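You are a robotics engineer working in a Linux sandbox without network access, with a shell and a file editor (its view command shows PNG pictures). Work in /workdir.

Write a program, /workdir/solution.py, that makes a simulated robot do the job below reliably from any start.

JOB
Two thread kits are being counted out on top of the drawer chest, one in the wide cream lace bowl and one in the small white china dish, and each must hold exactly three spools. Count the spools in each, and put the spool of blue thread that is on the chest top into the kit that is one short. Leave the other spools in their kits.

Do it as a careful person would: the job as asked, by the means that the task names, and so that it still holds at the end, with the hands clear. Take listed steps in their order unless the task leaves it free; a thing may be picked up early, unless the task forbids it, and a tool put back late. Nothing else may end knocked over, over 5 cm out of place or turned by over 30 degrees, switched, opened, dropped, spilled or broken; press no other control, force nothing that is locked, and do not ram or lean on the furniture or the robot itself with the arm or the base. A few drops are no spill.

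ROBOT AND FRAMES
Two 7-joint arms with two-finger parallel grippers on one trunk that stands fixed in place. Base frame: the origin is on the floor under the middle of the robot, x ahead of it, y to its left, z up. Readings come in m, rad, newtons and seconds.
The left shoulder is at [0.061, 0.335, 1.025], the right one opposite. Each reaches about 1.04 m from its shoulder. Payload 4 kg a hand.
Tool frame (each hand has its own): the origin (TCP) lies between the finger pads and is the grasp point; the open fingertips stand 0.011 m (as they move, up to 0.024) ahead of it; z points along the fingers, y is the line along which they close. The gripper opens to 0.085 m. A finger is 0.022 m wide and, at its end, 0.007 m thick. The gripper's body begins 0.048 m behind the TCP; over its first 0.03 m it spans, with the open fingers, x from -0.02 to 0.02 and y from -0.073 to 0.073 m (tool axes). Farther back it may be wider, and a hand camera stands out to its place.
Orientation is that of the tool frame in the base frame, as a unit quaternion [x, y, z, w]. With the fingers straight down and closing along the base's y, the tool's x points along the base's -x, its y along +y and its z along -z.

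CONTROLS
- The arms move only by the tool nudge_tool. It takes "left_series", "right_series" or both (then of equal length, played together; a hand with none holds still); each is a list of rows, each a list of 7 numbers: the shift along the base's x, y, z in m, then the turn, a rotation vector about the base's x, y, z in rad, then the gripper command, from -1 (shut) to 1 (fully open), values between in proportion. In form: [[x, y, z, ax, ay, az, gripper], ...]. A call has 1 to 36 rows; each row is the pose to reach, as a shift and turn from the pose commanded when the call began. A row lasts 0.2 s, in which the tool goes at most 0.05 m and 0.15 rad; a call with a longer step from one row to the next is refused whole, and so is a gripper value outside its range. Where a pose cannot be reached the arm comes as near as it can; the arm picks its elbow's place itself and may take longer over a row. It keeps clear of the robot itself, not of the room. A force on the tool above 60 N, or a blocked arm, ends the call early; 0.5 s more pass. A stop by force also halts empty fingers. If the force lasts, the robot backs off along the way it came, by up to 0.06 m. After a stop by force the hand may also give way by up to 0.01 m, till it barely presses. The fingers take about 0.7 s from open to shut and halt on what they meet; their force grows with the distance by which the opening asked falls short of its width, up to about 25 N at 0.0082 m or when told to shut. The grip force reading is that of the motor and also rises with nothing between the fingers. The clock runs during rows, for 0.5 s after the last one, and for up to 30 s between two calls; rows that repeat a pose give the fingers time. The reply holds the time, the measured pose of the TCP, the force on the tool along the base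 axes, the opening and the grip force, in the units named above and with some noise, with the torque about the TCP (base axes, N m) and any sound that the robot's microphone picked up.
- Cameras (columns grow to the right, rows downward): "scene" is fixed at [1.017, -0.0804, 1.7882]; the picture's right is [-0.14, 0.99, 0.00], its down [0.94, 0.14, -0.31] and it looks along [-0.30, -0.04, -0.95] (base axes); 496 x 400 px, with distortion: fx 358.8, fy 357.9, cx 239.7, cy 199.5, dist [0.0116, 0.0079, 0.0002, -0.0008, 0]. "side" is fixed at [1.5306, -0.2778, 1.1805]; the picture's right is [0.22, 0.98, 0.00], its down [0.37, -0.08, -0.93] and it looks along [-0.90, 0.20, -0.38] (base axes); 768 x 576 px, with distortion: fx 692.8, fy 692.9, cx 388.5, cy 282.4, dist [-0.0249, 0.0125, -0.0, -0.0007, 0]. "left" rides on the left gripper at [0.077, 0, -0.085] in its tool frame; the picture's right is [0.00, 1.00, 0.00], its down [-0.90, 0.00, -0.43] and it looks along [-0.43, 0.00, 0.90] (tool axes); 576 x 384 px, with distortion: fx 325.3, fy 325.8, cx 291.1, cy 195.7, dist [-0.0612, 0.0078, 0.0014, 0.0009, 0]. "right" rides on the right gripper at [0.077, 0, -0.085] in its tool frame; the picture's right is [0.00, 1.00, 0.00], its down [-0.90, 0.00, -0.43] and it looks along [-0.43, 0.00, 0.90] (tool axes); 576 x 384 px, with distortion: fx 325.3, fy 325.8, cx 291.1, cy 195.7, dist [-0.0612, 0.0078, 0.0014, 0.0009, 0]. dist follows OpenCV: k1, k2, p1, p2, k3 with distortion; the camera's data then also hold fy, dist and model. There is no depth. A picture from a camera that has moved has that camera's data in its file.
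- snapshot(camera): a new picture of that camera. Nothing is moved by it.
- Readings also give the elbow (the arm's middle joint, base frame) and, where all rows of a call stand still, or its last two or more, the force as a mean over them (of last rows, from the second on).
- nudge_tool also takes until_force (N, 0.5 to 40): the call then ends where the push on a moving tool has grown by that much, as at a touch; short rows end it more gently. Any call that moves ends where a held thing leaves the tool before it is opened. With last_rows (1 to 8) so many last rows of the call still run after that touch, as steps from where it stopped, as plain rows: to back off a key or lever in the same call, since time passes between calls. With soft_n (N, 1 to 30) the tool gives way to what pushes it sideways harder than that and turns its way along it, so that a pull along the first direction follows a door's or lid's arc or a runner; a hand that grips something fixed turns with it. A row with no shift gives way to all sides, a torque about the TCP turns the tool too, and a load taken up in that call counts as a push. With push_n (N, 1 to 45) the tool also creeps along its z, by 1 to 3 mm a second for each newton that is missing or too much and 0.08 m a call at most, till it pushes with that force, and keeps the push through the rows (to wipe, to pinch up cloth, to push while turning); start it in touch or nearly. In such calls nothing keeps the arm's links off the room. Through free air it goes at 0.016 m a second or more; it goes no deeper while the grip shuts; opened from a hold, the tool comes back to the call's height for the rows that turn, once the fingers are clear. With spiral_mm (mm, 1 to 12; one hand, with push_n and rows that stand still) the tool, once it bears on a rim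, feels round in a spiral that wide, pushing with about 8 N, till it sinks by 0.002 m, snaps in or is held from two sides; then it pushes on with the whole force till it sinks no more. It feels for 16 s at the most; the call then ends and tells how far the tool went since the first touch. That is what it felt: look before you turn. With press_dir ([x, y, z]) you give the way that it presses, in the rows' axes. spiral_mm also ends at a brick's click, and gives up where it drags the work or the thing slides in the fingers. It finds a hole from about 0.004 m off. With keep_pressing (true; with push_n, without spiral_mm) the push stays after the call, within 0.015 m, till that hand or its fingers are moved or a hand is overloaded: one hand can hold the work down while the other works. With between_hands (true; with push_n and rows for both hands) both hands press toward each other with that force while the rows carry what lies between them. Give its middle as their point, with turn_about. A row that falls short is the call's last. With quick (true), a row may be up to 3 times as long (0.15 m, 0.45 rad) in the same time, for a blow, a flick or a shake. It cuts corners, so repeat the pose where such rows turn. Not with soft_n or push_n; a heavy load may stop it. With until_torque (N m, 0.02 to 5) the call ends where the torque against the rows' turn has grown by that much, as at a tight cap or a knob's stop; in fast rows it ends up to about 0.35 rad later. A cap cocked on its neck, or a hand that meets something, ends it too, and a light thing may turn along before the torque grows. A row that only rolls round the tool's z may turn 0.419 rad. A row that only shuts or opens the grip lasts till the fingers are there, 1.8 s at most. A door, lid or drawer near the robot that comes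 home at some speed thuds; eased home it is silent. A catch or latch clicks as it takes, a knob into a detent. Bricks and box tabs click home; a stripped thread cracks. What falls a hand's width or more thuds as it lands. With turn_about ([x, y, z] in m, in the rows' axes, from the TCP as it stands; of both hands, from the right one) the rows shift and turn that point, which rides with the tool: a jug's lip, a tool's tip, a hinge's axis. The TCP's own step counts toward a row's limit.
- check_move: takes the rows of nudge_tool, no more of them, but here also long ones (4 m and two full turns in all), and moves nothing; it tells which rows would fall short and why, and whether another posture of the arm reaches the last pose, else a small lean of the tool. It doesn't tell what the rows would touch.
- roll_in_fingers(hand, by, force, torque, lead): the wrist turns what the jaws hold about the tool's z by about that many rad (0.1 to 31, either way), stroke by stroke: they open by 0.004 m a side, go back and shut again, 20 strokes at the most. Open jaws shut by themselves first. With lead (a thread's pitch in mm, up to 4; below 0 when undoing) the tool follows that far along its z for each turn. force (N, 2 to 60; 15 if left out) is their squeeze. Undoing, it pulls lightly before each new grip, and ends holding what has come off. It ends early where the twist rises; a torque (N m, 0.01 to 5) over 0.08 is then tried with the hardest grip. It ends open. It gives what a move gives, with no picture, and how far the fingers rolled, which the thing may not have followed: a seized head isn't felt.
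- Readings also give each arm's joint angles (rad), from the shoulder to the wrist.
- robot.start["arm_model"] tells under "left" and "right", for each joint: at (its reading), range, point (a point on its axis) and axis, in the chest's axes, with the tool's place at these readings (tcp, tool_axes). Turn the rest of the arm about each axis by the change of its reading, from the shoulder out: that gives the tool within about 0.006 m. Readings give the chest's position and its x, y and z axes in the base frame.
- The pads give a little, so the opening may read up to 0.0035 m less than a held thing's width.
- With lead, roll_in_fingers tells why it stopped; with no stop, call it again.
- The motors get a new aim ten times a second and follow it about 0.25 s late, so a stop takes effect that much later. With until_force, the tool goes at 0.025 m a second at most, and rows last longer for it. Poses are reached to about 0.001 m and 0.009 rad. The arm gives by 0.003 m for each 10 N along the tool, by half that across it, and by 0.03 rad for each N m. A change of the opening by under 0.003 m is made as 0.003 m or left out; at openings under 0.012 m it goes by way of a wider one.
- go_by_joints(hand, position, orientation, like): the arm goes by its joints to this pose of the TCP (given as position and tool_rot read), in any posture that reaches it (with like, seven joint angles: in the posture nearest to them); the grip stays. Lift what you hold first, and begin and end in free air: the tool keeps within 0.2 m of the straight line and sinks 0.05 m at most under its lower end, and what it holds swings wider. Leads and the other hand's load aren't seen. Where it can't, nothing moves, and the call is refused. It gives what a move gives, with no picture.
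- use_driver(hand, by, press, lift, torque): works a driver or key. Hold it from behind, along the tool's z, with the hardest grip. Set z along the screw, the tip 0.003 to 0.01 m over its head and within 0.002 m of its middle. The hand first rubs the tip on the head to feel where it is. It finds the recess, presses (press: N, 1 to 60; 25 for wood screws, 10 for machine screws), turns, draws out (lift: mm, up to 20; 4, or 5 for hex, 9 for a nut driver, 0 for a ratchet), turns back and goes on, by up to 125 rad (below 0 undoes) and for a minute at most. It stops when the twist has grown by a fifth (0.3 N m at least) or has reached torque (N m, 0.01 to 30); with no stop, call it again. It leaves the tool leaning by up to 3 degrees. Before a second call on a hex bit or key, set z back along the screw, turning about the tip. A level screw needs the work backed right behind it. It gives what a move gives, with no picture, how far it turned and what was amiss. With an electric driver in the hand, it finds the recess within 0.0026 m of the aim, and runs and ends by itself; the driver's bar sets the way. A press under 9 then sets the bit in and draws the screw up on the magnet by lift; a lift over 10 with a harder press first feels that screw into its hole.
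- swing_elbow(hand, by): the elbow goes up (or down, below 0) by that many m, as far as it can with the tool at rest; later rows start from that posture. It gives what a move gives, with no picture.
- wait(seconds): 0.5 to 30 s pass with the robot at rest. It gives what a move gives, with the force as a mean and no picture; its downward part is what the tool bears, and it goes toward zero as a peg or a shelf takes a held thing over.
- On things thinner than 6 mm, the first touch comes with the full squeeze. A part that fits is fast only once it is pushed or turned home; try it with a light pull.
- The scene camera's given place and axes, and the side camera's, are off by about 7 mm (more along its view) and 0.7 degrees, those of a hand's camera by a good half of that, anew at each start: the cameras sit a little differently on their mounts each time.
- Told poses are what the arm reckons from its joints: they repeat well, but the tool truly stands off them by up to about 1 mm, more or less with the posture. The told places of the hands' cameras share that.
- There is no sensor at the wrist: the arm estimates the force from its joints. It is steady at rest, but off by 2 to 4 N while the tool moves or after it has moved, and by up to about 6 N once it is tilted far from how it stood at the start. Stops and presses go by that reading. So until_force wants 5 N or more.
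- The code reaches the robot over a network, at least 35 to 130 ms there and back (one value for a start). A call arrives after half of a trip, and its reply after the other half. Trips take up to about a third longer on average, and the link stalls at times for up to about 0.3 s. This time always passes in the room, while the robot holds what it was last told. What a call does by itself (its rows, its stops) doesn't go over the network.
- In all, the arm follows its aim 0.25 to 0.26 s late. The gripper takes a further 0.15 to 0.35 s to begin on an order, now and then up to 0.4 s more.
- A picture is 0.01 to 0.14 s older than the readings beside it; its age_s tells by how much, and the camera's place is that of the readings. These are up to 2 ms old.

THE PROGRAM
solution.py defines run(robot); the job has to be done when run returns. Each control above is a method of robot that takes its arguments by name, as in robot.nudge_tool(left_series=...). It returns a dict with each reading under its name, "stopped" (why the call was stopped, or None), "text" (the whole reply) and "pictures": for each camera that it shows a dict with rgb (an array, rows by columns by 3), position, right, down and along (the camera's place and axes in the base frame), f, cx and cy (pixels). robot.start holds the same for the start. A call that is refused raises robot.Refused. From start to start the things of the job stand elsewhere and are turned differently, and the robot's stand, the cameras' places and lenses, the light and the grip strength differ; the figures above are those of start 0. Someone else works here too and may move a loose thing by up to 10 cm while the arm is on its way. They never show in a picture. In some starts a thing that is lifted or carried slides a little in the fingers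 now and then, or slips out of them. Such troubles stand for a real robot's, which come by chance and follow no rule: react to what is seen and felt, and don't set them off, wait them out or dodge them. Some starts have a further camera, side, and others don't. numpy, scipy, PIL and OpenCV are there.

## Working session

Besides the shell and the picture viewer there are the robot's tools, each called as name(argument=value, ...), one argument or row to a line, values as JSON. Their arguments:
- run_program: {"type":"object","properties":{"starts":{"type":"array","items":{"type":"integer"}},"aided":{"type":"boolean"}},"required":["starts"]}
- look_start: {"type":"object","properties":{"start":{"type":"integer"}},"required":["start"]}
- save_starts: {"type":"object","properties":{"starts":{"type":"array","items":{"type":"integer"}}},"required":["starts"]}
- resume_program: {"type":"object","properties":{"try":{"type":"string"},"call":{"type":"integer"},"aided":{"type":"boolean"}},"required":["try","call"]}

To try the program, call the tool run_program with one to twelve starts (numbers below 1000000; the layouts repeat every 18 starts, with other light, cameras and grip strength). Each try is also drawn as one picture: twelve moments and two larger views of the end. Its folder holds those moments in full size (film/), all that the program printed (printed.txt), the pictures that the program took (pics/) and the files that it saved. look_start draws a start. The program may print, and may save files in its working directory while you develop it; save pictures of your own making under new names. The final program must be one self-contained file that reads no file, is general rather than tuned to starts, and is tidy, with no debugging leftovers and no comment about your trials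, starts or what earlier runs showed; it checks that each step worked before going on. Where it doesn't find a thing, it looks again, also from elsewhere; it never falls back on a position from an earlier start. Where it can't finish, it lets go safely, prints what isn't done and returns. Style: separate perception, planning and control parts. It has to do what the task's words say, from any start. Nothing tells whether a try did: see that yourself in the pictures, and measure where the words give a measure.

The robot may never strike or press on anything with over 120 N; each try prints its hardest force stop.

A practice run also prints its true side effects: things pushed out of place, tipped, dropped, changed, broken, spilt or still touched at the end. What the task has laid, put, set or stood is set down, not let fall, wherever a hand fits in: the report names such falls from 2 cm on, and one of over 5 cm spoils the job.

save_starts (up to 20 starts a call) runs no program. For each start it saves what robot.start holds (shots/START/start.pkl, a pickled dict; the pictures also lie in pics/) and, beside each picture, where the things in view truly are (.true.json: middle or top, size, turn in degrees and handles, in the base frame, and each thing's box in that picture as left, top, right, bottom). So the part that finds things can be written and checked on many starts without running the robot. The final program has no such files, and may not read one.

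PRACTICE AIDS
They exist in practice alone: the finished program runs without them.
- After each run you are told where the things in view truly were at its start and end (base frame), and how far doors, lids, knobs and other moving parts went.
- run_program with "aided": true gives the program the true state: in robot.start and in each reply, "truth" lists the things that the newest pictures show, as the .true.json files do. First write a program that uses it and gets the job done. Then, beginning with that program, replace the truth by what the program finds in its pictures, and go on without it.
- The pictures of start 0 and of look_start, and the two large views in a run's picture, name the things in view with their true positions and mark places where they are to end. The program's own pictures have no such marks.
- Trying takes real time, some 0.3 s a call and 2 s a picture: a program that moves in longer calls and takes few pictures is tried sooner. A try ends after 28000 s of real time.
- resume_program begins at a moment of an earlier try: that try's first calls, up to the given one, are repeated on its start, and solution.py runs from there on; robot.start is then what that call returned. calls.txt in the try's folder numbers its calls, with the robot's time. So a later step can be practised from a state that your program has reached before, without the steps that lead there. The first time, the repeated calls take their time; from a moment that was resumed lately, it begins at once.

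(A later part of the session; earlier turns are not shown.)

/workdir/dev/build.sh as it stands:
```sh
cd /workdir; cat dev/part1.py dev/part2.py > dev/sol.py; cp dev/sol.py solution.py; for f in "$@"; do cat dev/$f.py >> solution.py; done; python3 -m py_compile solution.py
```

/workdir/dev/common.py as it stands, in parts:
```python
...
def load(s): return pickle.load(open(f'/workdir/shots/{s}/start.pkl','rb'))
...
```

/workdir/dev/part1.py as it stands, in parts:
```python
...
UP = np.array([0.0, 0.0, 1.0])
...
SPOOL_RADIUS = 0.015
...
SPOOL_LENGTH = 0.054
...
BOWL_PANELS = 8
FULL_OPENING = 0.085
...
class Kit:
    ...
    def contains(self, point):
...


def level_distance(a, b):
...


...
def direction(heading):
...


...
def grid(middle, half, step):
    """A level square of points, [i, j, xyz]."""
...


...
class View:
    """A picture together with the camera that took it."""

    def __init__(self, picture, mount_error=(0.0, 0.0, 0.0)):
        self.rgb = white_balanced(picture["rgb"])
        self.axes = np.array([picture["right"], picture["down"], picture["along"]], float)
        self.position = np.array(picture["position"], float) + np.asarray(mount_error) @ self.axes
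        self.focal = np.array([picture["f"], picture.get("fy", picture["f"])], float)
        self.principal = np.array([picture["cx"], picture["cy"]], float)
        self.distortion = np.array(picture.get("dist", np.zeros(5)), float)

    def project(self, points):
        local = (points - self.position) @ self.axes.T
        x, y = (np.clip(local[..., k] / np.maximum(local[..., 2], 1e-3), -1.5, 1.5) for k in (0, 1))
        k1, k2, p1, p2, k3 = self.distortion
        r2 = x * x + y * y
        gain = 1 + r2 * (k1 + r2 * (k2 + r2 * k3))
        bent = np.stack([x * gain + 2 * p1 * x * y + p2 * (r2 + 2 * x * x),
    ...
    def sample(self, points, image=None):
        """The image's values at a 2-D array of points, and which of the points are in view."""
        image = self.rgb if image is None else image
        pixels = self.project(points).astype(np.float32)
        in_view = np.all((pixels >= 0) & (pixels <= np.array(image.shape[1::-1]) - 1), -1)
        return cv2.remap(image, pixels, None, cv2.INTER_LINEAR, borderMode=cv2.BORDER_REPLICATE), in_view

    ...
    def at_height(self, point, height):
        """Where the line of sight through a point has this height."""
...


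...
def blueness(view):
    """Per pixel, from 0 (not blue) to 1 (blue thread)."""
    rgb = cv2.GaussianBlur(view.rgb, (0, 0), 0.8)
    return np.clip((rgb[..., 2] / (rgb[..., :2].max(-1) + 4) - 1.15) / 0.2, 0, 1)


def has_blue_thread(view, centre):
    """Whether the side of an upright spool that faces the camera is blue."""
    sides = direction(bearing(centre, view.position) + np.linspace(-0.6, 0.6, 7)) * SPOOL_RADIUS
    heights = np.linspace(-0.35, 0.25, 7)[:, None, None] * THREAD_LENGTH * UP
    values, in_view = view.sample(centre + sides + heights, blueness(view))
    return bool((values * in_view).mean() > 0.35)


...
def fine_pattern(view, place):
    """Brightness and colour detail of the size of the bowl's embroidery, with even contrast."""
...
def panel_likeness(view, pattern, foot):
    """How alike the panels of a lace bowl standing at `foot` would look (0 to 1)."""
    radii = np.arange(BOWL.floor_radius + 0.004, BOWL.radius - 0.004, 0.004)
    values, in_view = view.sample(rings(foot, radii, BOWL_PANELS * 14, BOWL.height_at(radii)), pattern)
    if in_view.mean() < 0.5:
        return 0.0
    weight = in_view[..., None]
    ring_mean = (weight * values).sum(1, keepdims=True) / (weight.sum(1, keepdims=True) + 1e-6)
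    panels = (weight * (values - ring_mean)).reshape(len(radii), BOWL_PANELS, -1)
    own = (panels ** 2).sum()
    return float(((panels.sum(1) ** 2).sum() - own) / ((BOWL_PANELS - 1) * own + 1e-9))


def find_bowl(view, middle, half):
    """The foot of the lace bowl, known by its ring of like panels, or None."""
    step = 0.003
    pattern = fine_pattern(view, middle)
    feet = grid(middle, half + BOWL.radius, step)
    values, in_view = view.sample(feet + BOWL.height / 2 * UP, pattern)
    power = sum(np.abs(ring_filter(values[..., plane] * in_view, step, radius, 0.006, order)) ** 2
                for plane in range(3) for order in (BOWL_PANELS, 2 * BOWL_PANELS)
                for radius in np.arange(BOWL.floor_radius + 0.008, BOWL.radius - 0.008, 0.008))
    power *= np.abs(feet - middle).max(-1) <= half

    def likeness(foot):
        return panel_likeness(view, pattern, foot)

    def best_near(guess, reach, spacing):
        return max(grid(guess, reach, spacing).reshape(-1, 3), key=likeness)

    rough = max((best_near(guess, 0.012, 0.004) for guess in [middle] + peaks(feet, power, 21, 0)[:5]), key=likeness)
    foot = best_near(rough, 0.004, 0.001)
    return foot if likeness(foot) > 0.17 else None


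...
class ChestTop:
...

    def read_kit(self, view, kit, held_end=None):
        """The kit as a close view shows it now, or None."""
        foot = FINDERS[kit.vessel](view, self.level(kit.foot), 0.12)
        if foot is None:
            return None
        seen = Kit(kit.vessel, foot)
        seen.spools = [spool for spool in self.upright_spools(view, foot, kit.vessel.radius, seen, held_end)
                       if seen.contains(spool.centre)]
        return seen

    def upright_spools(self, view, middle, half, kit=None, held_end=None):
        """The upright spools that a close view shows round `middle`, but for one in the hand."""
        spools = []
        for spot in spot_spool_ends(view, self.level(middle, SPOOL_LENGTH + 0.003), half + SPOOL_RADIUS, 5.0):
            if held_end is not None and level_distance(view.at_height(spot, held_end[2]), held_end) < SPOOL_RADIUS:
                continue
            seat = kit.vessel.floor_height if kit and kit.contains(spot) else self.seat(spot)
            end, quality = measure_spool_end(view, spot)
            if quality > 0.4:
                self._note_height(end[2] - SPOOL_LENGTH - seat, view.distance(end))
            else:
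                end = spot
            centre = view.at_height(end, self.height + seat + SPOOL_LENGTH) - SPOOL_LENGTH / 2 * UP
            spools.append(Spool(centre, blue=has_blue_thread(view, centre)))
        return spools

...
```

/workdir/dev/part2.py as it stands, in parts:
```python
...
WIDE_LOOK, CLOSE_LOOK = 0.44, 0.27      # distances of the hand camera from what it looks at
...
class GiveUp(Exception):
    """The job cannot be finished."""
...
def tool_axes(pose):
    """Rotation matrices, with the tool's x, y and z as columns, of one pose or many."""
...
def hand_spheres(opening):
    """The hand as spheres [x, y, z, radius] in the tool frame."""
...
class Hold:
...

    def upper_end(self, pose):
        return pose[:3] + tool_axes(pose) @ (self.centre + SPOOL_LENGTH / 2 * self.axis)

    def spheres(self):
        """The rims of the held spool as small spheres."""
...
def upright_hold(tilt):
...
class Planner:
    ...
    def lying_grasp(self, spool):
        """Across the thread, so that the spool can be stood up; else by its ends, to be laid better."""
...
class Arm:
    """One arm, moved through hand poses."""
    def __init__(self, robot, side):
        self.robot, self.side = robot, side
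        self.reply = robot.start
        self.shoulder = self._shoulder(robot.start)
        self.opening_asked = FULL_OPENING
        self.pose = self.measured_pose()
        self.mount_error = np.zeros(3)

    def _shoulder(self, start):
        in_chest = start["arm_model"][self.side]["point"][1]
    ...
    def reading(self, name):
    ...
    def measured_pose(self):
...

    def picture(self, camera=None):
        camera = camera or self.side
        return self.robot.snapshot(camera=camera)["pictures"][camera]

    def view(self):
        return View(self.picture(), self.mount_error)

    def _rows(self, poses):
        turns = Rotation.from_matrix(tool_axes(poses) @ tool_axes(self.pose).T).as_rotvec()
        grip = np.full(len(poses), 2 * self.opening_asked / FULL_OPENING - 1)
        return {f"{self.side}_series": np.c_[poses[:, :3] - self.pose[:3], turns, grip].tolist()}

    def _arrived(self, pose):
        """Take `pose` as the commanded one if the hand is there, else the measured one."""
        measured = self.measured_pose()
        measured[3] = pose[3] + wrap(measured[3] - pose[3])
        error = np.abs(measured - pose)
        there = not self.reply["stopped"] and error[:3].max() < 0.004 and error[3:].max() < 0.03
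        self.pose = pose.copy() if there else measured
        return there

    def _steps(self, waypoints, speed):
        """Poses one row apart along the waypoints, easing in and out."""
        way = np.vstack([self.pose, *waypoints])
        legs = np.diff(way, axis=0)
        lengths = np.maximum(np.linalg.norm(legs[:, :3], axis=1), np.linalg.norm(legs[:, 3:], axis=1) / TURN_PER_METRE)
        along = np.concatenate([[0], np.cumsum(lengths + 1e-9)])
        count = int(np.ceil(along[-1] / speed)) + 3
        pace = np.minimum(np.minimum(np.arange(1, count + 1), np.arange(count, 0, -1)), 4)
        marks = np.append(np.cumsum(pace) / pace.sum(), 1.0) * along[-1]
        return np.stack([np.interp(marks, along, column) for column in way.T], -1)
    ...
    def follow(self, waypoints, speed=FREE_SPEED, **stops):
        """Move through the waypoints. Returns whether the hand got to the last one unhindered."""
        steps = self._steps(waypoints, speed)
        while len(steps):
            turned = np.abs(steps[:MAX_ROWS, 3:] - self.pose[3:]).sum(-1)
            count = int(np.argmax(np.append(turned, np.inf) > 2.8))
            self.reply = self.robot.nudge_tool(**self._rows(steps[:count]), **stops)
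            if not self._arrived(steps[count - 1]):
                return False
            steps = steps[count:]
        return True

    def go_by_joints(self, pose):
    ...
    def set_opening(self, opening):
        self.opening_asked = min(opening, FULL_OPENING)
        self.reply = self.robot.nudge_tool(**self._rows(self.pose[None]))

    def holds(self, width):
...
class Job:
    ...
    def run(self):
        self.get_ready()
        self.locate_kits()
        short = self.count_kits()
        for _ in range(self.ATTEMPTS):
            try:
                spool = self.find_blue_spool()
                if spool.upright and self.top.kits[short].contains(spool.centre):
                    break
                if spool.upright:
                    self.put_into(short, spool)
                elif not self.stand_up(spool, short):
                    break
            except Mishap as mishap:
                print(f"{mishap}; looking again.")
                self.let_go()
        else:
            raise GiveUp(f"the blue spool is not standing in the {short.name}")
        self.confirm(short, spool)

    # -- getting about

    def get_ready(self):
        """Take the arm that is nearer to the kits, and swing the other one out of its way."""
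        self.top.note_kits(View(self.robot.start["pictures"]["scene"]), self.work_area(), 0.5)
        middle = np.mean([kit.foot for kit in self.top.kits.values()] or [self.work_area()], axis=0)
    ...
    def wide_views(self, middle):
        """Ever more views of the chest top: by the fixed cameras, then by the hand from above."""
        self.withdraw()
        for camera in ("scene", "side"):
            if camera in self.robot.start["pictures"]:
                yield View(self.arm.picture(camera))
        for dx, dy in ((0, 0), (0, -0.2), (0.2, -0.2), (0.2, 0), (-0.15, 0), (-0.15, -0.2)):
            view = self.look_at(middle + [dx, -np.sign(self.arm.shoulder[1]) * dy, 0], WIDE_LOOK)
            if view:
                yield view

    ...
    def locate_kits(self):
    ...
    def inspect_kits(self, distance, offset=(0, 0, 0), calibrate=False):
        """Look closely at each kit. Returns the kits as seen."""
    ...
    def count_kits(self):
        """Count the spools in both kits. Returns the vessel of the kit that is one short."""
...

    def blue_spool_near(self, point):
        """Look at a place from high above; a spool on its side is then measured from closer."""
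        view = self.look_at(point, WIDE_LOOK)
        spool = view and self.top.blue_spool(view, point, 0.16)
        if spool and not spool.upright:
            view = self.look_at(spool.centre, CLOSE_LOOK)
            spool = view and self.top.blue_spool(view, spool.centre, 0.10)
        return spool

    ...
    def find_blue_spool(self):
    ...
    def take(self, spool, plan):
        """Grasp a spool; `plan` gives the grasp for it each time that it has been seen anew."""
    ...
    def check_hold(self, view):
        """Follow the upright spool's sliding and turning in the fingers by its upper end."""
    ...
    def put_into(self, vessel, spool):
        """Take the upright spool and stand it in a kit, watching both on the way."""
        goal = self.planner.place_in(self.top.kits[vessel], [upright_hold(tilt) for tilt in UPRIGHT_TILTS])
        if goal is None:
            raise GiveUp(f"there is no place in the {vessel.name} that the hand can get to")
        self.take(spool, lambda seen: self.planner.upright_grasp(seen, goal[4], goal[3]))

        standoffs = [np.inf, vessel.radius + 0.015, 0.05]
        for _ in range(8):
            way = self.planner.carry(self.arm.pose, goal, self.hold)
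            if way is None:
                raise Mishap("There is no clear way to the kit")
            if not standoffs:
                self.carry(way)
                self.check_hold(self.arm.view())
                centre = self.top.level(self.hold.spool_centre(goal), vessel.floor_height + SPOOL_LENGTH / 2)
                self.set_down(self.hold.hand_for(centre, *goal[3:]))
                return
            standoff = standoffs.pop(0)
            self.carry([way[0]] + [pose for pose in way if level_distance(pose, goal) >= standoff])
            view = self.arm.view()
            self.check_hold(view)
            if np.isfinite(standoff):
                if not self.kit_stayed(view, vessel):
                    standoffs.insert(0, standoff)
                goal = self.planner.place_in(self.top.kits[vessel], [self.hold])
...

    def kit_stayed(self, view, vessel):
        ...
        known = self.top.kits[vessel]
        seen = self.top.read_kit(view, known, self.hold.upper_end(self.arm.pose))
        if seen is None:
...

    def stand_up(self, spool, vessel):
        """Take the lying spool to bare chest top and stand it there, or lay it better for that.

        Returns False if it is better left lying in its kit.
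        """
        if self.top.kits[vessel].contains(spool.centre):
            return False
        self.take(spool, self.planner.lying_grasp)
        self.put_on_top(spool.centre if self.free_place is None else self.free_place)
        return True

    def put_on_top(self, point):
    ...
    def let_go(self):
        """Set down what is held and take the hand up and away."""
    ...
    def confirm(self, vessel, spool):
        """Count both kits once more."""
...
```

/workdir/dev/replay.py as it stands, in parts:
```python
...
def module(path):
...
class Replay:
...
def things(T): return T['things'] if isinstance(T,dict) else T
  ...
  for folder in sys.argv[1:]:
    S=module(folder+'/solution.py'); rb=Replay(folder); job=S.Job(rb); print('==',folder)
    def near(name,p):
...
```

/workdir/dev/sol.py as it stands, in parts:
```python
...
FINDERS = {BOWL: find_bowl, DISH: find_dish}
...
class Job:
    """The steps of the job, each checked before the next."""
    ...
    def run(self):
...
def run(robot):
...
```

```bash
cd /workdir && python3 - <<'EOF'
p='dev/part1.py'; s=open(p).read()
def rep(a,b):
    global s
    assert s.count(a)==1,(s.count(a),a)
    s=s.replace(a,b)
rep('''    """A picture together with the camera that took it."""

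    def __init__(self, picture, mount_error=(0.0, 0.0, 0.0)):
''','''    """A picture together with the camera that took it.

    The picture's entry "blockers", if any, lists spheres [x, y, z, radius] that hide what is behind them.
    """

    def __init__(self, picture, mount_error=(0.0, 0.0, 0.0)):
''')
rep('''        self.distortion = np.array(picture.get("dist", np.zeros(5)), float)
''','''        self.distortion = np.array(picture.get("dist", np.zeros(5)), float)
        self.unblocked = np.ones(self.rgb.shape[:2], np.uint8)
        for *centre, radius in picture.get("blockers", ()):
            depth = (centre - self.position) @ self.axes[2]
            if depth > 2 * radius:
                column, row = self.project(np.array(centre))
                cv2.circle(self.unblocked, (round(column), round(row)), round(radius / depth * self.focal[0]), 0, -1)
''')
rep('''        in_view = np.all((pixels >= 0) & (pixels <= np.array(image.shape[1::-1]) - 1), -1)
''','''        in_view = cv2.remap(self.unblocked, pixels, None, cv2.INTER_NEAREST, borderMode=cv2.BORDER_CONSTANT) > 0
''')
rep("- 1.15) / 0.2, 0, 1)","- 1.07) / 0.2, 0, 1)")
rep("    return bool((values * in_view).mean() > 0.35)","    return bool(np.percentile(values * in_view, 75) > 0.25)")
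rep('''    if in_view.mean() < 0.5:
        return 0.0
    weight = in_view[..., None]
''','''    if in_view.mean() < 0.4:
        return 0.0
    weight = np.broadcast_to(in_view[..., None], values.shape)
''')
rep('''    own = (panels ** 2).sum()
    return float(((panels.sum(1) ** 2).sum() - own) / ((BOWL_PANELS - 1) * own + 1e-9))
''','''    others = weight.reshape(panels.shape).sum(1) - 1
    own = (panels ** 2).sum(1)
    return float((panels.sum(1) ** 2 - own).sum() / ((others * own).sum() + 1e-9))
''')
rep("def read_kit(self, view, kit, held_end=None):","def read_kit(self, view, kit):")
rep("kit.vessel.radius, seen, held_end)","kit.vessel.radius, seen)")
rep('''    def upright_spools(self, view, middle, half, kit=None, held_end=None):
        """The upright spools that a close view shows round `middle`, but for one in the hand."""''','''    def upright_spools(self, view, middle, half, kit=None):
        """The upright spools that a close view shows round `middle`."""''')
rep('''            if held_end is not None and level_distance(view.at_height(spot, held_end[2]), held_end) < SPOOL_RADIUS:
                continue
''','')
open(p,'w').write(s)

p='dev/part2.py'; s=open(p).read()
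rep('''    def upper_end(self, pose):
        return pose[:3] + tool_axes(pose) @ (self.centre + SPOOL_LENGTH / 2 * self.axis)

''','''    def cover(self):
        """Spheres that hide about as much as the held spool does."""
        points = self.centre + np.linspace(-0.5, 0.5, 5)[:, None] * SPOOL_LENGTH * self.axis
        return np.c_[points, np.full(len(points), SPOOL_RADIUS + 0.002)]

''')
rep("self.top.read_kit(view, known, self.hold.upper_end(self.arm.pose))","self.top.read_kit(view, known)")
rep('''    def picture(self, camera=None):
        camera = camera or self.side
        return self.robot.snapshot(camera=camera)["pictures"][camera]

    def view(self):
        return View(self.picture(), self.mount_error)
''','''    def picture(self, hold=None):
        """A picture by the hand camera, with the places of the fingers and of what they hold."""
        pose, spheres = self.measured_pose(), hand_spheres(self.reading("opening"))
        if hold is not None:
            spheres = np.vstack([spheres, hold.cover()])
        spheres[:, :3] = pose[:3] + spheres[:, :3] @ tool_axes(pose).T
        return {**self.robot.snapshot(camera=self.side)["pictures"][self.side], "blockers": spheres}

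    def view(self, hold=None):
        return View(self.picture(hold), self.mount_error)
''')
rep("yield View(self.arm.picture(camera))",'yield View(self.robot.snapshot(camera=camera)["pictures"][camera])')
rep('''            view = self.arm.view()
            self.check_hold(view)''','''            view = self.arm.view(self.hold)
            self.check_hold(view)''')
open(p,'w').write(s)
EOF
sh dev/build.sh harness
cat > dev/t11.py <<'EOF'
import sys,glob; sys.path.insert(0,'dev')
from replay import *
import cv2
S=module('dev/sol.py')
ims=[]; lk={}
for f in sorted(glob.glob('runs/00[78]*')):
    rb=Replay(f); arm=S.Arm(rb,'right')
    bowl=np.array([t for t in things(rb.start['truth']) if t['name']=='lace bowl'][0]['centre']); bowl[2]=0.76
    for i,e in enumerate(rb.L):
        if e['name']!='snapshot': arm.reply=e['r']; continue
        held='put_into>view' in e['where']
        rb.i=i; pose=arm.measured_pose()
        v=arm.view(S.upright_hold(pose[4]) if held else None)
        pat=S.fine_pattern(v,bowl)
        if held or 'inspect' in e['where']:
            l=max(S.panel_likeness(v,pat,p) for p in S.grid(bowl,0.008,0.002).reshape(-1,3))
            wrong=max(S.panel_likeness(v,pat,p) for p in S.grid(bowl,0.12,0.012).reshape(-1,3) if S.level_distance(p,bowl)>0.02)
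            lk.setdefault((held,round(S.level_distance(pose,bowl)/0.05)),[]).append((l,wrong))
        if f.endswith('t11') and i in(3,11,19): ims.append(cv2.resize((v.rgb.clip(0,255)*(0.5+0.5*v.unblocked[...,None])+60*(1-v.unblocked[...,None])*[1,0,0]).astype(np.uint8),(480,320)))
for k in sorted(lk): a=np.array(lk[k]); print(k,len(a),'true min/med',a[:,0].min().round(2),np.median(a[:,0]).round(2),'wrong max',a[:,1].max().round(2))
cv2.imwrite('dev/out.png',np.hstack(ims)[...,::-1])
EOF
time python3 dev/t11.py
```

```text
(False, 2) 40 true min/med 0.5 0.56 wrong max 0.07
(False, 6) 40 true min/med 0.11 0.35 wrong max 0.1
(True, 1) 22 true min/med 0.36 0.43 wrong max 0.08
(True, 2) 19 true min/med 0.25 0.37 wrong max 0.11
(True, 3) 21 true min/med 0.07 0.38 wrong max 0.15
(True, 6) 7 true min/med -0.01 0.17 wrong max 0.08
(True, 7) 11 true min/med 0.0 0.0 wrong max 0.19
(True, 8) 3 true min/med 0.0 0.0 wrong max 0.06
real	0m27.826s
user	0m27.469s
sys	0m0.281s
```

View /workdir/dev/out.png

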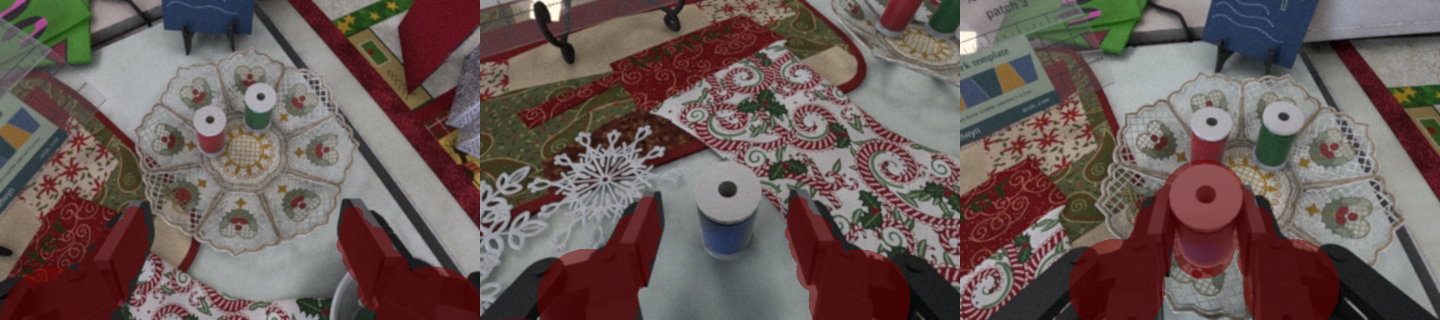

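```bash
cd /workdir && sed -i "s#S=module(folder+'/solution.py')#S=module(os.environ.get('SOL',folder+'/solution.py'))#" dev/replay.py && cat > dev/t12.py <<'EOF'
import sys,glob; sys.path.insert(0,'dev')
from replay import *
import io, contextlib
S=module('dev/sol.py')
of=S.find_bowl
for f in sorted(glob.glob('runs/00[78]*')):
    rb=Replay(f); out=[]
    def fb(view,middle,half):
        r=of(view,middle,half)
        out.append('-' if r is None else f"{S.panel_likeness(view,S.fine_pattern(view,middle),r):.2f}"); return r
    S.FINDERS[S.BOWL]=fb
    job=S.Job(rb); buf=io.StringIO()
    with contextlib.redirect_stdout(buf):
        try: job.run()
        except Exception as e: print(repr(e))
    print(f[-7:],out,buf.getvalue().replace('\n',' ')[48:130])
EOF
python3 dev/t12.py
```

```text
_start1 ['0.77', '0.59', '0.41', '0.41', '0.59']  Done: the blue spool stands in the lace bowl, and each kit holds 3 spools. 
_start2 ['0.73', '0.58', '0.43', '0.40', '0.58']  Done: the blue spool stands in the lace bowl, and each kit holds 3 spools. 
_start3 ['0.79', '0.59', '0.43', '0.40', '0.58']  Done: the blue spool stands in the lace bowl, and each kit holds 3 spools. 
_start4 ['0.77', '0.62', '0.41', '0.42', '0.59']  Done: the blue spool stands in the lace bowl, and each kit holds 3 spools. 
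_start5 ['0.73', '0.57', '0.42', '0.39', '0.59']  Done: the blue spool stands in the lace bowl, and each kit holds 3 spools. 
_start6 ['0.75', '0.59', '0.42', '0.41', '0.58']  Done: the blue spool stands in the lace bowl, and each kit holds 3 spools. 
_start7 ['0.73', '0.57', '0.39', '0.38', '0.58']  Done: the blue spool stands in the lace bowl, and each kit holds 3 spools. 
_start8 ['0.70', '0.62', '0.42', '0.43', '0.61']  Done: the blue spool stands in the lace bowl, and each kit holds 3 spools. 
start10 ['0.74', '0.58', '0.38', '0.34', '0.57']  Done: the blue spool stands in the lace bowl, and each kit holds 3 spools. 
start11 ['0.69', '0.59', '0.35', '0.31']  StopIteration('diverged at 20: nudge_tool vs check_move') 
start12 ['0.75', '0.58', '0.41', '0.40', '0.54']  Done: the blue spool stands in the lace bowl, and each kit holds 3 spools. 
start13 ['0.71', '0.61', '0.41', '0.39', '0.57']  Done: the blue spool stands in the lace bowl, and each kit holds 3 spools. 
start14 ['0.76', '0.61']  The fingers did not get round the spool; looking again. StopIteration('diverged a
start15 ['0.71', '0.57', '0.42', '0.39', '0.58']  Done: the blue spool stands in the lace bowl, and each kit holds 3 spools. 
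start16 ['0.73', '0.56', '0.40', '0.39', '0.57']  Done: the blue spool stands in the lace bowl, and each kit holds 3 spools. 
start17 ['0.71', '0.58', '0.40', '0.37', '0.57']  Done: the blue spool stands in the lace bowl, and each kit holds 3 spools. 
start18 ['0.68', '0.61', '0.39', '0.40', '0.60']  Done: the blue spool stands in the lace bowl, and each kit holds 3 spools. 
start19 ['0.75', '0.61', '0.40', '0.44', '0.57']  Done: the blue spool stands in the lace bowl, and each kit holds 3 spools. 
start20 ['0.72', '0.58', '0.42', '0.39', '0.59']  Done: the blue spool stands in the lace bowl, and each kit holds 3 spools. 
start21 ['0.72', '0.59', '0.40', '0.38', '0.59']  Done: the blue spool stands in the lace bowl, and each kit holds 3 spools. 
```

```bash
cd /workdir && cat > dev/t13.py <<'EOF'
import sys,glob; sys.path.insert(0,'dev')
from replay import *
import io, contextlib
from scipy.spatial.transform import Rotation as R
for f in ['runs/008_start10','runs/008_start11','runs/008_start13']:
    S=module(f+'/solution.py'); rb=Replay(f); out=[]
    o=S.Arm._arrived
    def ar(self,pose):
        e=np.linalg.norm(self.measured_pose()[:3]-pose[:3]); a=(R.from_quat(self.reading('tool_rot'))*R.from_matrix(S.tool_axes(pose)).inv()).magnitude()
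        out.append(f"{rb.i-1}:{e*1000:.1f}/{a*1000:.0f}{'S' if self.reply['stopped'] else ''}"); return o(self,pose)
    S.Arm._arrived=ar
    with contextlib.redirect_stdout(io.StringIO()): S.Job(rb).run()
    print(f,' '.join(out))
EOF
python3 dev/t13.py
```

```text
runs/008_start10 0:0.8/2 1:0.4/4 2:0.2/4 4:0.5/3 6:0.2/8 8:0.1/3 10:0.2/3 12:0.7/3 14:0.2/2 16:0.2/5 18:0.5/6 20:0.8/2 22:0.6/2 23:7.3/2S 25:0.7/1 26:0.5/7 28:0.3/4 30:0.6/3
runs/008_start11 0:0.3/6 1:0.7/4 2:0.8/5 4:0.8/5 6:0.7/7 8:0.8/3 10:0.7/2 12:0.2/3 14:0.6/2 16:0.5/4 18:0.1/3 21:0.6/5 22:0.3/7 23:6.7/7S 25:0.5/3 26:0.7/1 27:0.6/2 29:0.5/4 31:0.7/8 33:0.8/8 35:0.3/8 37:1.2/4 39:1.0/5 41:0.4/9 43:0.6/8 44:7.9/6S 46:1.1/4 47:1.1/5 49:1.3/6 51:1.2/3
runs/008_start13 0:0.4/7 1:0.4/5 2:0.4/4 4:1.0/6 6:0.8/2 8:0.6/3 10:0.7/3 12:0.7/3 14:0.2/3 16:0.3/6 18:0.2/2 20:0.4/2 22:0.3/3 23:7.7/2S 25:0.6/0 26:0.6/5 28:0.6/3 30:0.2/5
```

```bash
cd /workdir && python3 - <<'EOF'
p='dev/part1.py'; s=open(p).read()
def rep(a,b):
    global s
    assert s.count(a)==1,(s.count(a),a)
    s=s.replace(a,b)
rep("likeness(foot) > 0.17","likeness(foot) > 0.21")
open(p,'w').write(s)

p='dev/part2.py'; s=open(p).read()
rep('''        self.pose = self.measured_pose()
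        self.mount_error = np.zeros(3)
''','''        self.pose = self.measured_pose()
        self.askew = Rotation.identity()        # from `pose` to how the tool stands after a hindered move
        self.mount_error = np.zeros(3)
''')
rep('''        self.pose = pose.copy() if there else measured
        return there
''','''        self.pose = pose.copy() if there else measured
        if not there:
            self.askew = Rotation.from_quat(self.reading("tool_rot")) * Rotation.from_matrix(tool_axes(measured).T)
        return there

    def _square_up(self):
        """Make the line along which the fingers close level again."""
        turn, self.askew = self.askew.inv().as_rotvec(), Rotation.identity()
        if np.linalg.norm(turn) > 0.02:
            shares = np.linspace(0, 1, int(np.linalg.norm(turn) / 0.1) + 2)[1:, None]
            self._nudge(self._series(np.zeros((len(shares), 3)), shares * turn))
''')
rep('''    def _rows(self, poses):
        turns = Rotation.from_matrix(tool_axes(poses) @ tool_axes(self.pose).T).as_rotvec()
        grip = np.full(len(poses), 2 * self.opening_asked / FULL_OPENING - 1)
        return {f"{self.side}_series": np.c_[poses[:, :3] - self.pose[:3], turns, grip].tolist()}
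''','''    def _series(self, shifts, turns):
        grip = np.full(len(shifts), 2 * self.opening_asked / FULL_OPENING - 1)
        return {f"{self.side}_series": np.c_[shifts, turns, grip].tolist()}

    def _rows(self, poses):
        turns = Rotation.from_matrix(tool_axes(poses) @ tool_axes(self.pose).T).as_rotvec()
        return self._series(poses[:, :3] - self.pose[:3], turns)

    def _nudge(self, series, **stops):
        self.reply = self.robot.nudge_tool(**series, **stops)
''')
rep('''        steps = self._steps(waypoints, speed)
        while len(steps):''','''        self._square_up()
        steps = self._steps(waypoints, speed)
        while len(steps):''')
rep("            self.reply = self.robot.nudge_tool(**self._rows(steps[:count]), **stops)\n","            self._nudge(self._rows(steps[:count]), **stops)\n")
rep("        self.reply = self.robot.nudge_tool(**self._rows(self.pose[None]))\n","        self._nudge(self._rows(self.pose[None]))\n")
rep('''            return False
        return self._arrived(pose)
''','''            return False
        self.askew = Rotation.identity()
        return self._arrived(pose)
''')
rep('''        short = self.count_kits()
        for _ in range(self.ATTEMPTS):
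            try:
                spool = self.find_blue_spool()
                if spool.upright and self.top.kits[short].contains(spool.centre):
                    break
                if spool.upright:
                    self.put_into(short, spool)
                elif not self.stand_up(spool, short):
                    break
            except Mishap as mishap:
                print(f"{mishap}; looking again.")
                self.let_go()
        else:
            raise GiveUp(f"the blue spool is not standing in the {short.name}")
        self.confirm(short, spool)
''','''        short = self.count_kits()
        unsettled = False
        for _ in range(self.ATTEMPTS):
            try:
                if unsettled:
                    self.update_kits()
                    unsettled = False
                spool = self.find_blue_spool()
                in_kit = self.top.kits[short].contains(spool.centre)
                if in_kit and (spool.upright or self.planner.lying_grasp(spool) is None):
                    self.confirm(short, spool)
                    return
                if spool.upright:
                    self.put_into(short, spool)
                else:
                    self.stand_up(spool)
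            except Mishap as mishap:
                print(f"{mishap}; looking again.")
                self.let_go()
                unsettled = True
        raise GiveUp(f"the blue spool is not standing in the {short.name}")
''')
rep('''    def blue_spool_near(self, point):''','''    def update_kits(self):
        """See again where the kits and their spools stand."""
        self.top.kits = {kit.vessel: kit for kit in self.inspect_kits(CLOSE_LOOK + 0.05)}
        self.locate_kits()

    def blue_spool_near(self, point):''')
rep('''    def stand_up(self, spool, vessel):
        """Take the lying spool to bare chest top and stand it there, or lay it better for that.

        Returns False if it is better left lying in its kit.
        """
        if self.top.kits[vessel].contains(spool.centre):
            return False
        self.take(spool, self.planner.lying_grasp)
        self.put_on_top(spool.centre if self.free_place is None else self.free_place)
        return True
''','''    def stand_up(self, spool):
        """Take the lying spool to a free place and stand it there, or lay it better for that."""
        self.take(spool, self.planner.lying_grasp)
        self.put_on_top(spool.centre if self.free_place is None else self.free_place)
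''')
open(p,'w').write(s)
EOF
cat > dev/mkinject.py <<'EOF'
# usage: mkinject.py start:call:frac:tipdeg:tipdir ...
import sys; sys.path.insert(0,'dev')
from common import load
tab={}
for a in sys.argv[1:]:
    st,*spec=a.split(':'); p=load(int(st))['pictures']['scene']
    tab[f"{p['position'][0]:.4f}{p['f']:.1f}"]=[float(x) for x in spec]
open('dev/inject.py','w').write(f"_TAB={tab!r}\n"+'''
def INJECT(s, kw):
    import traceback
    p=s.start['pictures']['scene']; spec=_TAB.get(f"{p['position'][0]:.4f}{p['f']:.1f}")
    names=[x.name for x in traceback.extract_stack()]
    if spec is None or 'carry' not in names or '_square_up' in names: return kw
    s.__dict__['n']=s.__dict__.get('n',-1)+1
    call,frac,tip,way=spec
    if s.__dict__['n']!=call: return kw
    rows=np.array(kw['right_series']); k=max(1,int(frac*len(rows))); g=2*0.05/0.085-1
    if tip:
        axis=np.cross(UP,direction(np.radians(way))); last=rows[k-1]; n=int(tip/7)+1
        turn=[[*(last[:3]+[0,0,0.01*(j+1)/n]),*(Rotation.from_rotvec(axis*np.radians(tip)*(j+1)/n)*Rotation.from_rotvec(last[3:6])).as_rotvec(),-1] for j in range(n)]
        rows=np.vstack([rows[:k],turn,[[*turn[-1][:6],g]]*4])
    else:
        rows[k:,6]=g; rows=np.vstack([rows,rows[-1:],rows[-1:]])[:k+3]
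    return dict(kw,right_series=rows.tolist())
''')
EOF
python3 dev/mkinject.py 22:1:0.4:0:0 23:2:0.3:0:0 24:3:0.5:0:0 25:1:0.5:40:0 26:1:0.5:40:90 27:1:0.6:40:225 && sh dev/build.sh harness inject
```

```text
(no output)
```

run_program(
  starts=[22,23,24,25,26,27],
  aided=true,
)

```text
start 22: the program ran to its end; ended at 92 s after 50 calls; force stops 0; side effects: none; picture: runs/009_start22/film.png
truly, at the start (base frame, m): thread spool middle [0.575, -0.19, 0.787], turned -179.0 degrees; lace bowl middle [0.934, -0.184, 0.778], turned -33.0 degrees; wrought easel middle [0.737, 0.108, 0.887], turned -17.0 degrees; tumbler ruler middle [0.73, 0.095, 0.859], turned -17.0 degrees; small lace snowflake middle [0.616, -0.098, 0.763], turned -40.0 degrees; thread spool middle [0.796, -0.364, 0.796], turned -44.0 degrees; large lace snowflake middle [0.515, -0.063, 0.763], turned -33.0 degrees; thread spool middle [0.806, -0.332, 0.796], turned -46.0 degrees; bead dish middle [0.81, -0.35, 0.779], turned -45.0 degrees; christmas stocking middle [0.75, -0.184, 0.762], its own corners [[0.596, -0.013, 0.763], [0.776, -0.378, 0.762], [0.838, -0.015, 0.763], [0.685, 0.012, 0.764]], 100% lying open; thread spool middle [0.828, -0.354, 0.795], turned -45.0 degrees; quilted placemat middle [0.709, 0.041, 0.761], its own corners [[0.458, -0.002, 0.762], [0.825, -0.169, 0.762], [0.966, 0.093, 0.762], [0.59, 0.251, 0.762]], 100% lying open
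truly, at the end (base frame, m): thread spool middle [0.922, -0.197, 0.789], turned -178.0 degrees; lace bowl middle [0.934, -0.184, 0.778], turned -33.0 degrees; thread spool middle [0.796, -0.364, 0.796], turned -44.0 degrees; thread spool middle [0.806, -0.332, 0.796], turned -46.0 degrees; small lace snowflake middle [0.616, -0.098, 0.763], turned -40.0 degrees; bead dish middle [0.81, -0.35, 0.779], turned -45.0 degrees; thread spool middle [0.828, -0.354, 0.795], turned -45.0 degrees; christmas stocking middle [0.751, -0.184, 0.762], its own corners [[0.596, -0.013, 0.763], [0.776, -0.378, 0.762], [0.838, -0.015, 0.763], [0.685, 0.012, 0.764]], 100% lying open; large lace snowflake middle [0.515, -0.063, 0.763], turned -33.0 degrees
truly, parts that move: top chest drawer slides from 0 (shut) to 344 (open) mm: 0 at the start, 0 to 0 on the way, 0 at the end; second chest drawer slides from 0 (shut) to 344 (open) mm: 0 at the start, 0 to 0 on the way, 0 at the end; third chest drawer slides from 0 (shut) to 344 (open) mm: 0 at the start, 0 to 0 on the way, 0 at the end
Counted 2 in the lace bowl, 3 in the china dish.
The spool slipped out of the fingers; looking again.
Done: the blue spool stands in the lace bowl, and each kit holds 3 spools.

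start 23: the program ran to its end; ended at 130 s after 68 calls; force stops 0; side effects: none; picture: runs/009_start23/film.png
truly, at the start (base frame, m): thread spool middle [0.535, -0.082, 0.787], turned 114.0 degrees; lace bowl middle [0.899, -0.078, 0.778], turned -33.0 degrees; tumbler ruler middle [0.695, 0.201, 0.859], turned -17.0 degrees; wrought easel middle [0.702, 0.214, 0.887], turned -17.0 degrees; large lace snowflake middle [0.48, 0.043, 0.763], turned -33.0 degrees; quilted placemat middle [0.674, 0.147, 0.761], its own corners [[0.422, 0.104, 0.762], [0.79, -0.063, 0.762], [0.931, 0.199, 0.762], [0.554, 0.357, 0.762]], 100% lying open; small lace snowflake middle [0.58, 0.008, 0.763], turned -40.0 degrees; thread spool middle [0.761, -0.258, 0.796], turned -44.0 degrees; thread spool middle [0.77, -0.226, 0.796], turned -46.0 degrees; bead dish middle [0.774, -0.244, 0.779], turned -45.0 degrees; christmas stocking middle [0.715, -0.078, 0.762], its own corners [[0.561, 0.093, 0.763], [0.74, -0.272, 0.762], [0.803, 0.091, 0.763], [0.649, 0.118, 0.764]], 100% lying open; top chest drawer middle [0.663, -0.001, 0.684], slid to 0.0 (shut 0.0, open 0.344); thread spool middle [0.793, -0.248, 0.795], turned -45.0 degrees
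truly, at the end (base frame, m): thread spool middle [0.881, -0.093, 0.789], turned 36.0 degrees; lace bowl middle [0.899, -0.078, 0.778], turned -33.0 degrees; thread spool middle [0.761, -0.258, 0.796], turned -44.0 degrees; thread spool middle [0.77, -0.226, 0.796], turned -46.0 degrees; thread spool middle [0.793, -0.248, 0.795], turned -45.0 degrees; bead dish middle [0.774, -0.244, 0.779], turned -45.0 degrees; wrought easel middle [0.702, 0.214, 0.887], turned -17.0 degrees; christmas stocking middle [0.715, -0.078, 0.762], its own corners [[0.561, 0.093, 0.763], [0.74, -0.272, 0.762], [0.803, 0.091, 0.763], [0.649, 0.118, 0.764]], 100% lying open; tumbler ruler middle [0.695, 0.201, 0.859], turned -17.0 degrees
truly, parts that move: top chest drawer slides from 0 (shut) to 344 (open) mm: 0 at the start, 0 to 0 on the way, 0 at the end; second chest drawer slides from 0 (shut) to 344 (open) mm: 0 at the start, 0 to 0 on the way, 0 at the end; third chest drawer slides from 0 (shut) to 344 (open) mm: 0 at the start, 0 to 0 on the way, 0 at the end
Counted 2 in the lace bowl, 3 in the china dish.
The spool slipped out of the fingers; looking again.
Done: the blue spool stands in the lace bowl, and each kit holds 3 spools.

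start 24: the program ran to its end; ended at 69 s after 35 calls; force stops 0; side effects: thread spool was let fall 2 cm into its place; picture: runs/009_start24/film.png
truly, at the start (base frame, m): thread spool middle [0.549, -0.086, 0.787], turned 80.0 degrees; lace bowl middle [0.899, -0.078, 0.778], turned -33.0 degrees; tumbler ruler middle [0.695, 0.201, 0.859], turned -17.0 degrees; wrought easel middle [0.702, 0.214, 0.887], turned -17.0 degrees; large lace snowflake middle [0.48, 0.043, 0.763], turned -33.0 degrees; small lace snowflake middle [0.58, 0.008, 0.763], turned -40.0 degrees; quilted placemat middle [0.674, 0.147, 0.761], its own corners [[0.422, 0.104, 0.762], [0.79, -0.063, 0.762], [0.931, 0.199, 0.762], [0.554, 0.357, 0.762]], 100% lying open; christmas stocking middle [0.715, -0.078, 0.762], its own corners [[0.561, 0.093, 0.763], [0.74, -0.272, 0.762], [0.803, 0.091, 0.763], [0.649, 0.118, 0.764]], 100% lying open; thread spool middle [0.761, -0.258, 0.796], turned -44.0 degrees; thread spool middle [0.77, -0.226, 0.796], turned -46.0 degrees; top chest drawer middle [0.663, -0.001, 0.684], slid to 0.0 (shut 0.0, open 0.344); bead dish middle [0.774, -0.244, 0.779], turned -45.0 degrees; thread spool middle [0.793, -0.248, 0.795], turned -45.0 degrees; second chest drawer middle [0.663, -0.001, 0.601], slid to 0.0 (shut 0.0, open 0.344)
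truly, at the end (base frame, m): thread spool middle [0.871, -0.097, 0.79], turned 48.0 degrees; lace bowl middle [0.899, -0.078, 0.778], turned -33.0 degrees; thread spool middle [0.761, -0.258, 0.796], turned -44.0 degrees; thread spool middle [0.77, -0.226, 0.796], turned -46.0 degrees; thread spool middle [0.793, -0.248, 0.795], turned -45.0 degrees; bead dish middle [0.774, -0.244, 0.779], turned -45.0 degrees; wrought easel middle [0.702, 0.214, 0.887], turned -17.0 degrees; christmas stocking middle [0.715, -0.078, 0.762], its own corners [[0.561, 0.093, 0.763], [0.74, -0.272, 0.762], [0.803, 0.091, 0.763], [0.649, 0.118, 0.764]], 100% lying open; tumbler ruler middle [0.695, 0.201, 0.859], turned -17.0 degrees
truly, parts that move: top chest drawer slides from 0 (shut) to 344 (open) mm: 0 at the start, 0 to 0 on the way, 0 at the end; second chest drawer slides from 0 (shut) to 344 (open) mm: 0 at the start, 0 to 0 on the way, 0 at the end; third chest drawer slides from 0 (shut) to 344 (open) mm: 0 at the start, 0 to 0 on the way, 0 at the end
Counted 2 in the lace bowl, 3 in the china dish.
The spool slipped out of the fingers; looking again.
Done: the blue spool stands in the lace bowl, and each kit holds 3 spools.

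start 25: the program ran to its end; ended at 135 s after 66 calls; force stops 0; side effects: none; picture: runs/009_start25/film.png
truly, at the start (base frame, m): thread spool middle [0.563, -0.109, 0.787], turned 48.0 degrees; lace bowl middle [0.899, -0.078, 0.778], turned -33.0 degrees; large lace snowflake middle [0.48, 0.043, 0.763], turned -33.0 degrees; small lace snowflake middle [0.58, 0.008, 0.763], turned -40.0 degrees; tumbler ruler middle [0.695, 0.201, 0.859], turned -17.0 degrees; wrought easel middle [0.702, 0.214, 0.887], turned -17.0 degrees; quilted placemat middle [0.674, 0.147, 0.761], its own corners [[0.422, 0.104, 0.762], [0.79, -0.063, 0.762], [0.931, 0.199, 0.762], [0.554, 0.357, 0.762]], 100% lying open; thread spool middle [0.761, -0.258, 0.796], turned -44.0 degrees; thread spool middle [0.77, -0.226, 0.796], turned -46.0 degrees; bead dish middle [0.774, -0.244, 0.779], turned -45.0 degrees; thread spool middle [0.793, -0.248, 0.795], turned -45.0 degrees; christmas stocking middle [0.715, -0.078, 0.762], its own corners [[0.561, 0.093, 0.763], [0.74, -0.272, 0.762], [0.803, 0.091, 0.763], [0.649, 0.118, 0.764]], 100% lying open; top chest drawer middle [0.663, -0.001, 0.684], slid to 0.0 (shut 0.0, open 0.344)
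truly, at the end (base frame, m): thread spool middle [0.878, -0.095, 0.789], turned -18.0 degrees; lace bowl middle [0.899, -0.078, 0.778], turned -33.0 degrees; thread spool middle [0.761, -0.258, 0.796], turned -44.0 degrees; thread spool middle [0.77, -0.226, 0.796], turned -46.0 degrees; thread spool middle [0.793, -0.248, 0.795], turned -45.0 degrees; bead dish middle [0.774, -0.244, 0.779], turned -45.0 degrees; wrought easel middle [0.702, 0.214, 0.887], turned -17.0 degrees; tumbler ruler middle [0.695, 0.201, 0.859], turned -17.0 degrees; christmas stocking middle [0.715, -0.078, 0.762], its own corners [[0.561, 0.093, 0.763], [0.74, -0.272, 0.762], [0.803, 0.091, 0.763], [0.649, 0.118, 0.764]], 100% lying open
truly, parts that move: top chest drawer slides from 0 (shut) to 344 (open) mm: 0 at the start, 0 to 0 on the way, 0 at the end; second chest drawer slides from 0 (shut) to 344 (open) mm: 0 at the start, 0 to 0 on the way, 0 at the end; third chest drawer slides from 0 (shut) to 344 (open) mm: 0 at the start, 0 to 0 on the way, 0 at the end
Counted 2 in the lace bowl, 3 in the china dish.
The spool slipped out of the fingers; looking again.
Done: the blue spool stands in the lace bowl, and each kit holds 3 spools.

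start 26: the program ran to its end; ended at 129 s after 67 calls; force stops 0; side effects: none; picture: runs/009_start26/film.png
truly, at the start (base frame, m): thread spool middle [0.605, -0.085, 0.787], turned -73.0 degrees; lace bowl middle [0.97, -0.078, 0.778], turned -33.0 degrees; large lace snowflake middle [0.551, 0.043, 0.763], turned -33.0 degrees; thread spool middle [0.831, -0.257, 0.796], turned -44.0 degrees; thread spool middle [0.841, -0.226, 0.796], turned -45.0 degrees; tumbler ruler middle [0.765, 0.201, 0.859], turned -17.0 degrees; wrought easel middle [0.773, 0.214, 0.887], turned -17.0 degrees; small lace snowflake middle [0.651, 0.008, 0.763], turned -40.0 degrees; bead dish middle [0.845, -0.244, 0.779], turned -45.0 degrees; thread spool middle [0.864, -0.248, 0.795], turned -45.0 degrees; christmas stocking middle [0.786, -0.078, 0.762], its own corners [[0.632, 0.093, 0.763], [0.811, -0.272, 0.762], [0.873, 0.091, 0.763], [0.72, 0.118, 0.764]], 100% lying open; quilted placemat middle [0.745, 0.147, 0.761], its own corners [[0.493, 0.104, 0.762], [0.861, -0.063, 0.762], [1.001, 0.199, 0.762], [0.625, 0.357, 0.762]], 100% lying open
truly, at the end (base frame, m): thread spool middle [0.948, -0.096, 0.789], turned 90.0 degrees; lace bowl middle [0.97, -0.078, 0.778], turned -33.0 degrees; thread spool middle [0.831, -0.257, 0.796], turned -44.0 degrees; thread spool middle [0.841, -0.226, 0.796], turned -46.0 degrees; bead dish middle [0.845, -0.244, 0.779], turned -45.0 degrees; thread spool middle [0.864, -0.248, 0.795], turned -45.0 degrees
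truly, parts that move: top chest drawer slides from 0 (shut) to 344 (open) mm: 0 at the start, 0 to 0 on the way, 0 at the end; second chest drawer slides from 0 (shut) to 344 (open) mm: 0 at the start, 0 to 0 on the way, 0 at the end; third chest drawer slides from 0 (shut) to 344 (open) mm: 0 at the start, 0 to 0 on the way, 0 at the end
Counted 2 in the lace bowl, 3 in the china dish.
The spool slipped out of the fingers; looking again.
Done: the blue spool stands in the lace bowl, and each kit holds 3 spools.

start 27: the program ran to its end; ended at 150 s after 81 calls; force stops 0; side effects: none; picture: runs/009_start27/film.png
truly, at the start (base frame, m): thread spool middle [0.614, -0.145, 0.787], turned 142.0 degrees; lace bowl middle [0.97, -0.148, 0.778], turned -33.0 degrees; large lace snowflake middle [0.551, -0.028, 0.763], turned -33.0 degrees; tumbler ruler middle [0.765, 0.13, 0.859], turned -17.0 degrees; wrought easel middle [0.773, 0.143, 0.887], turned -17.0 degrees; small lace snowflake middle [0.651, -0.062, 0.763], turned -40.0 degrees; quilted placemat middle [0.745, 0.076, 0.761], its own corners [[0.493, 0.034, 0.762], [0.861, -0.134, 0.762], [1.001, 0.129, 0.762], [0.625, 0.286, 0.762]], 100% lying open
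truly, at the end (base frame, m): thread spool middle [0.952, -0.169, 0.789], turned -170.0 degrees; lace bowl middle [0.97, -0.148, 0.778], turned -33.0 degrees; thread spool middle [0.831, -0.328, 0.796], turned -44.0 degrees; thread spool middle [0.841, -0.297, 0.796], turned -46.0 degrees; small lace snowflake middle [0.651, -0.062, 0.763], turned -40.0 degrees; bead dish middle [0.845, -0.314, 0.779], turned -45.0 degrees; thread spool middle [0.864, -0.319, 0.795], turned -45.0 degrees; large lace snowflake middle [0.551, -0.028, 0.763], turned -33.0 degrees; christmas stocking middle [0.786, -0.149, 0.762], its own corners [[0.632, 0.022, 0.763], [0.811, -0.343, 0.762], [0.873, 0.02, 0.763], [0.72, 0.047, 0.764]], 100% lying open
truly, parts that move: top chest drawer slides from 0 (shut) to 344 (open) mm: 0 at the start, 0 to 0 on the way, 0 at the end; second chest drawer slides from 0 (shut) to 344 (open) mm: 0 at the start, 0 to 0 on the way, 0 at the end; third chest drawer slides from 0 (shut) to 344 (open) mm: 0 at the start, 0 to 0 on the way, 0 at the end
Counted 2 in the lace bowl, 3 in the china dish.
The spool slipped out of the fingers; looking again.
The spool slipped out of the fingers; looking again.
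Done: the blue spool stands in the lace bowl, and each kit holds 3 spools.
```

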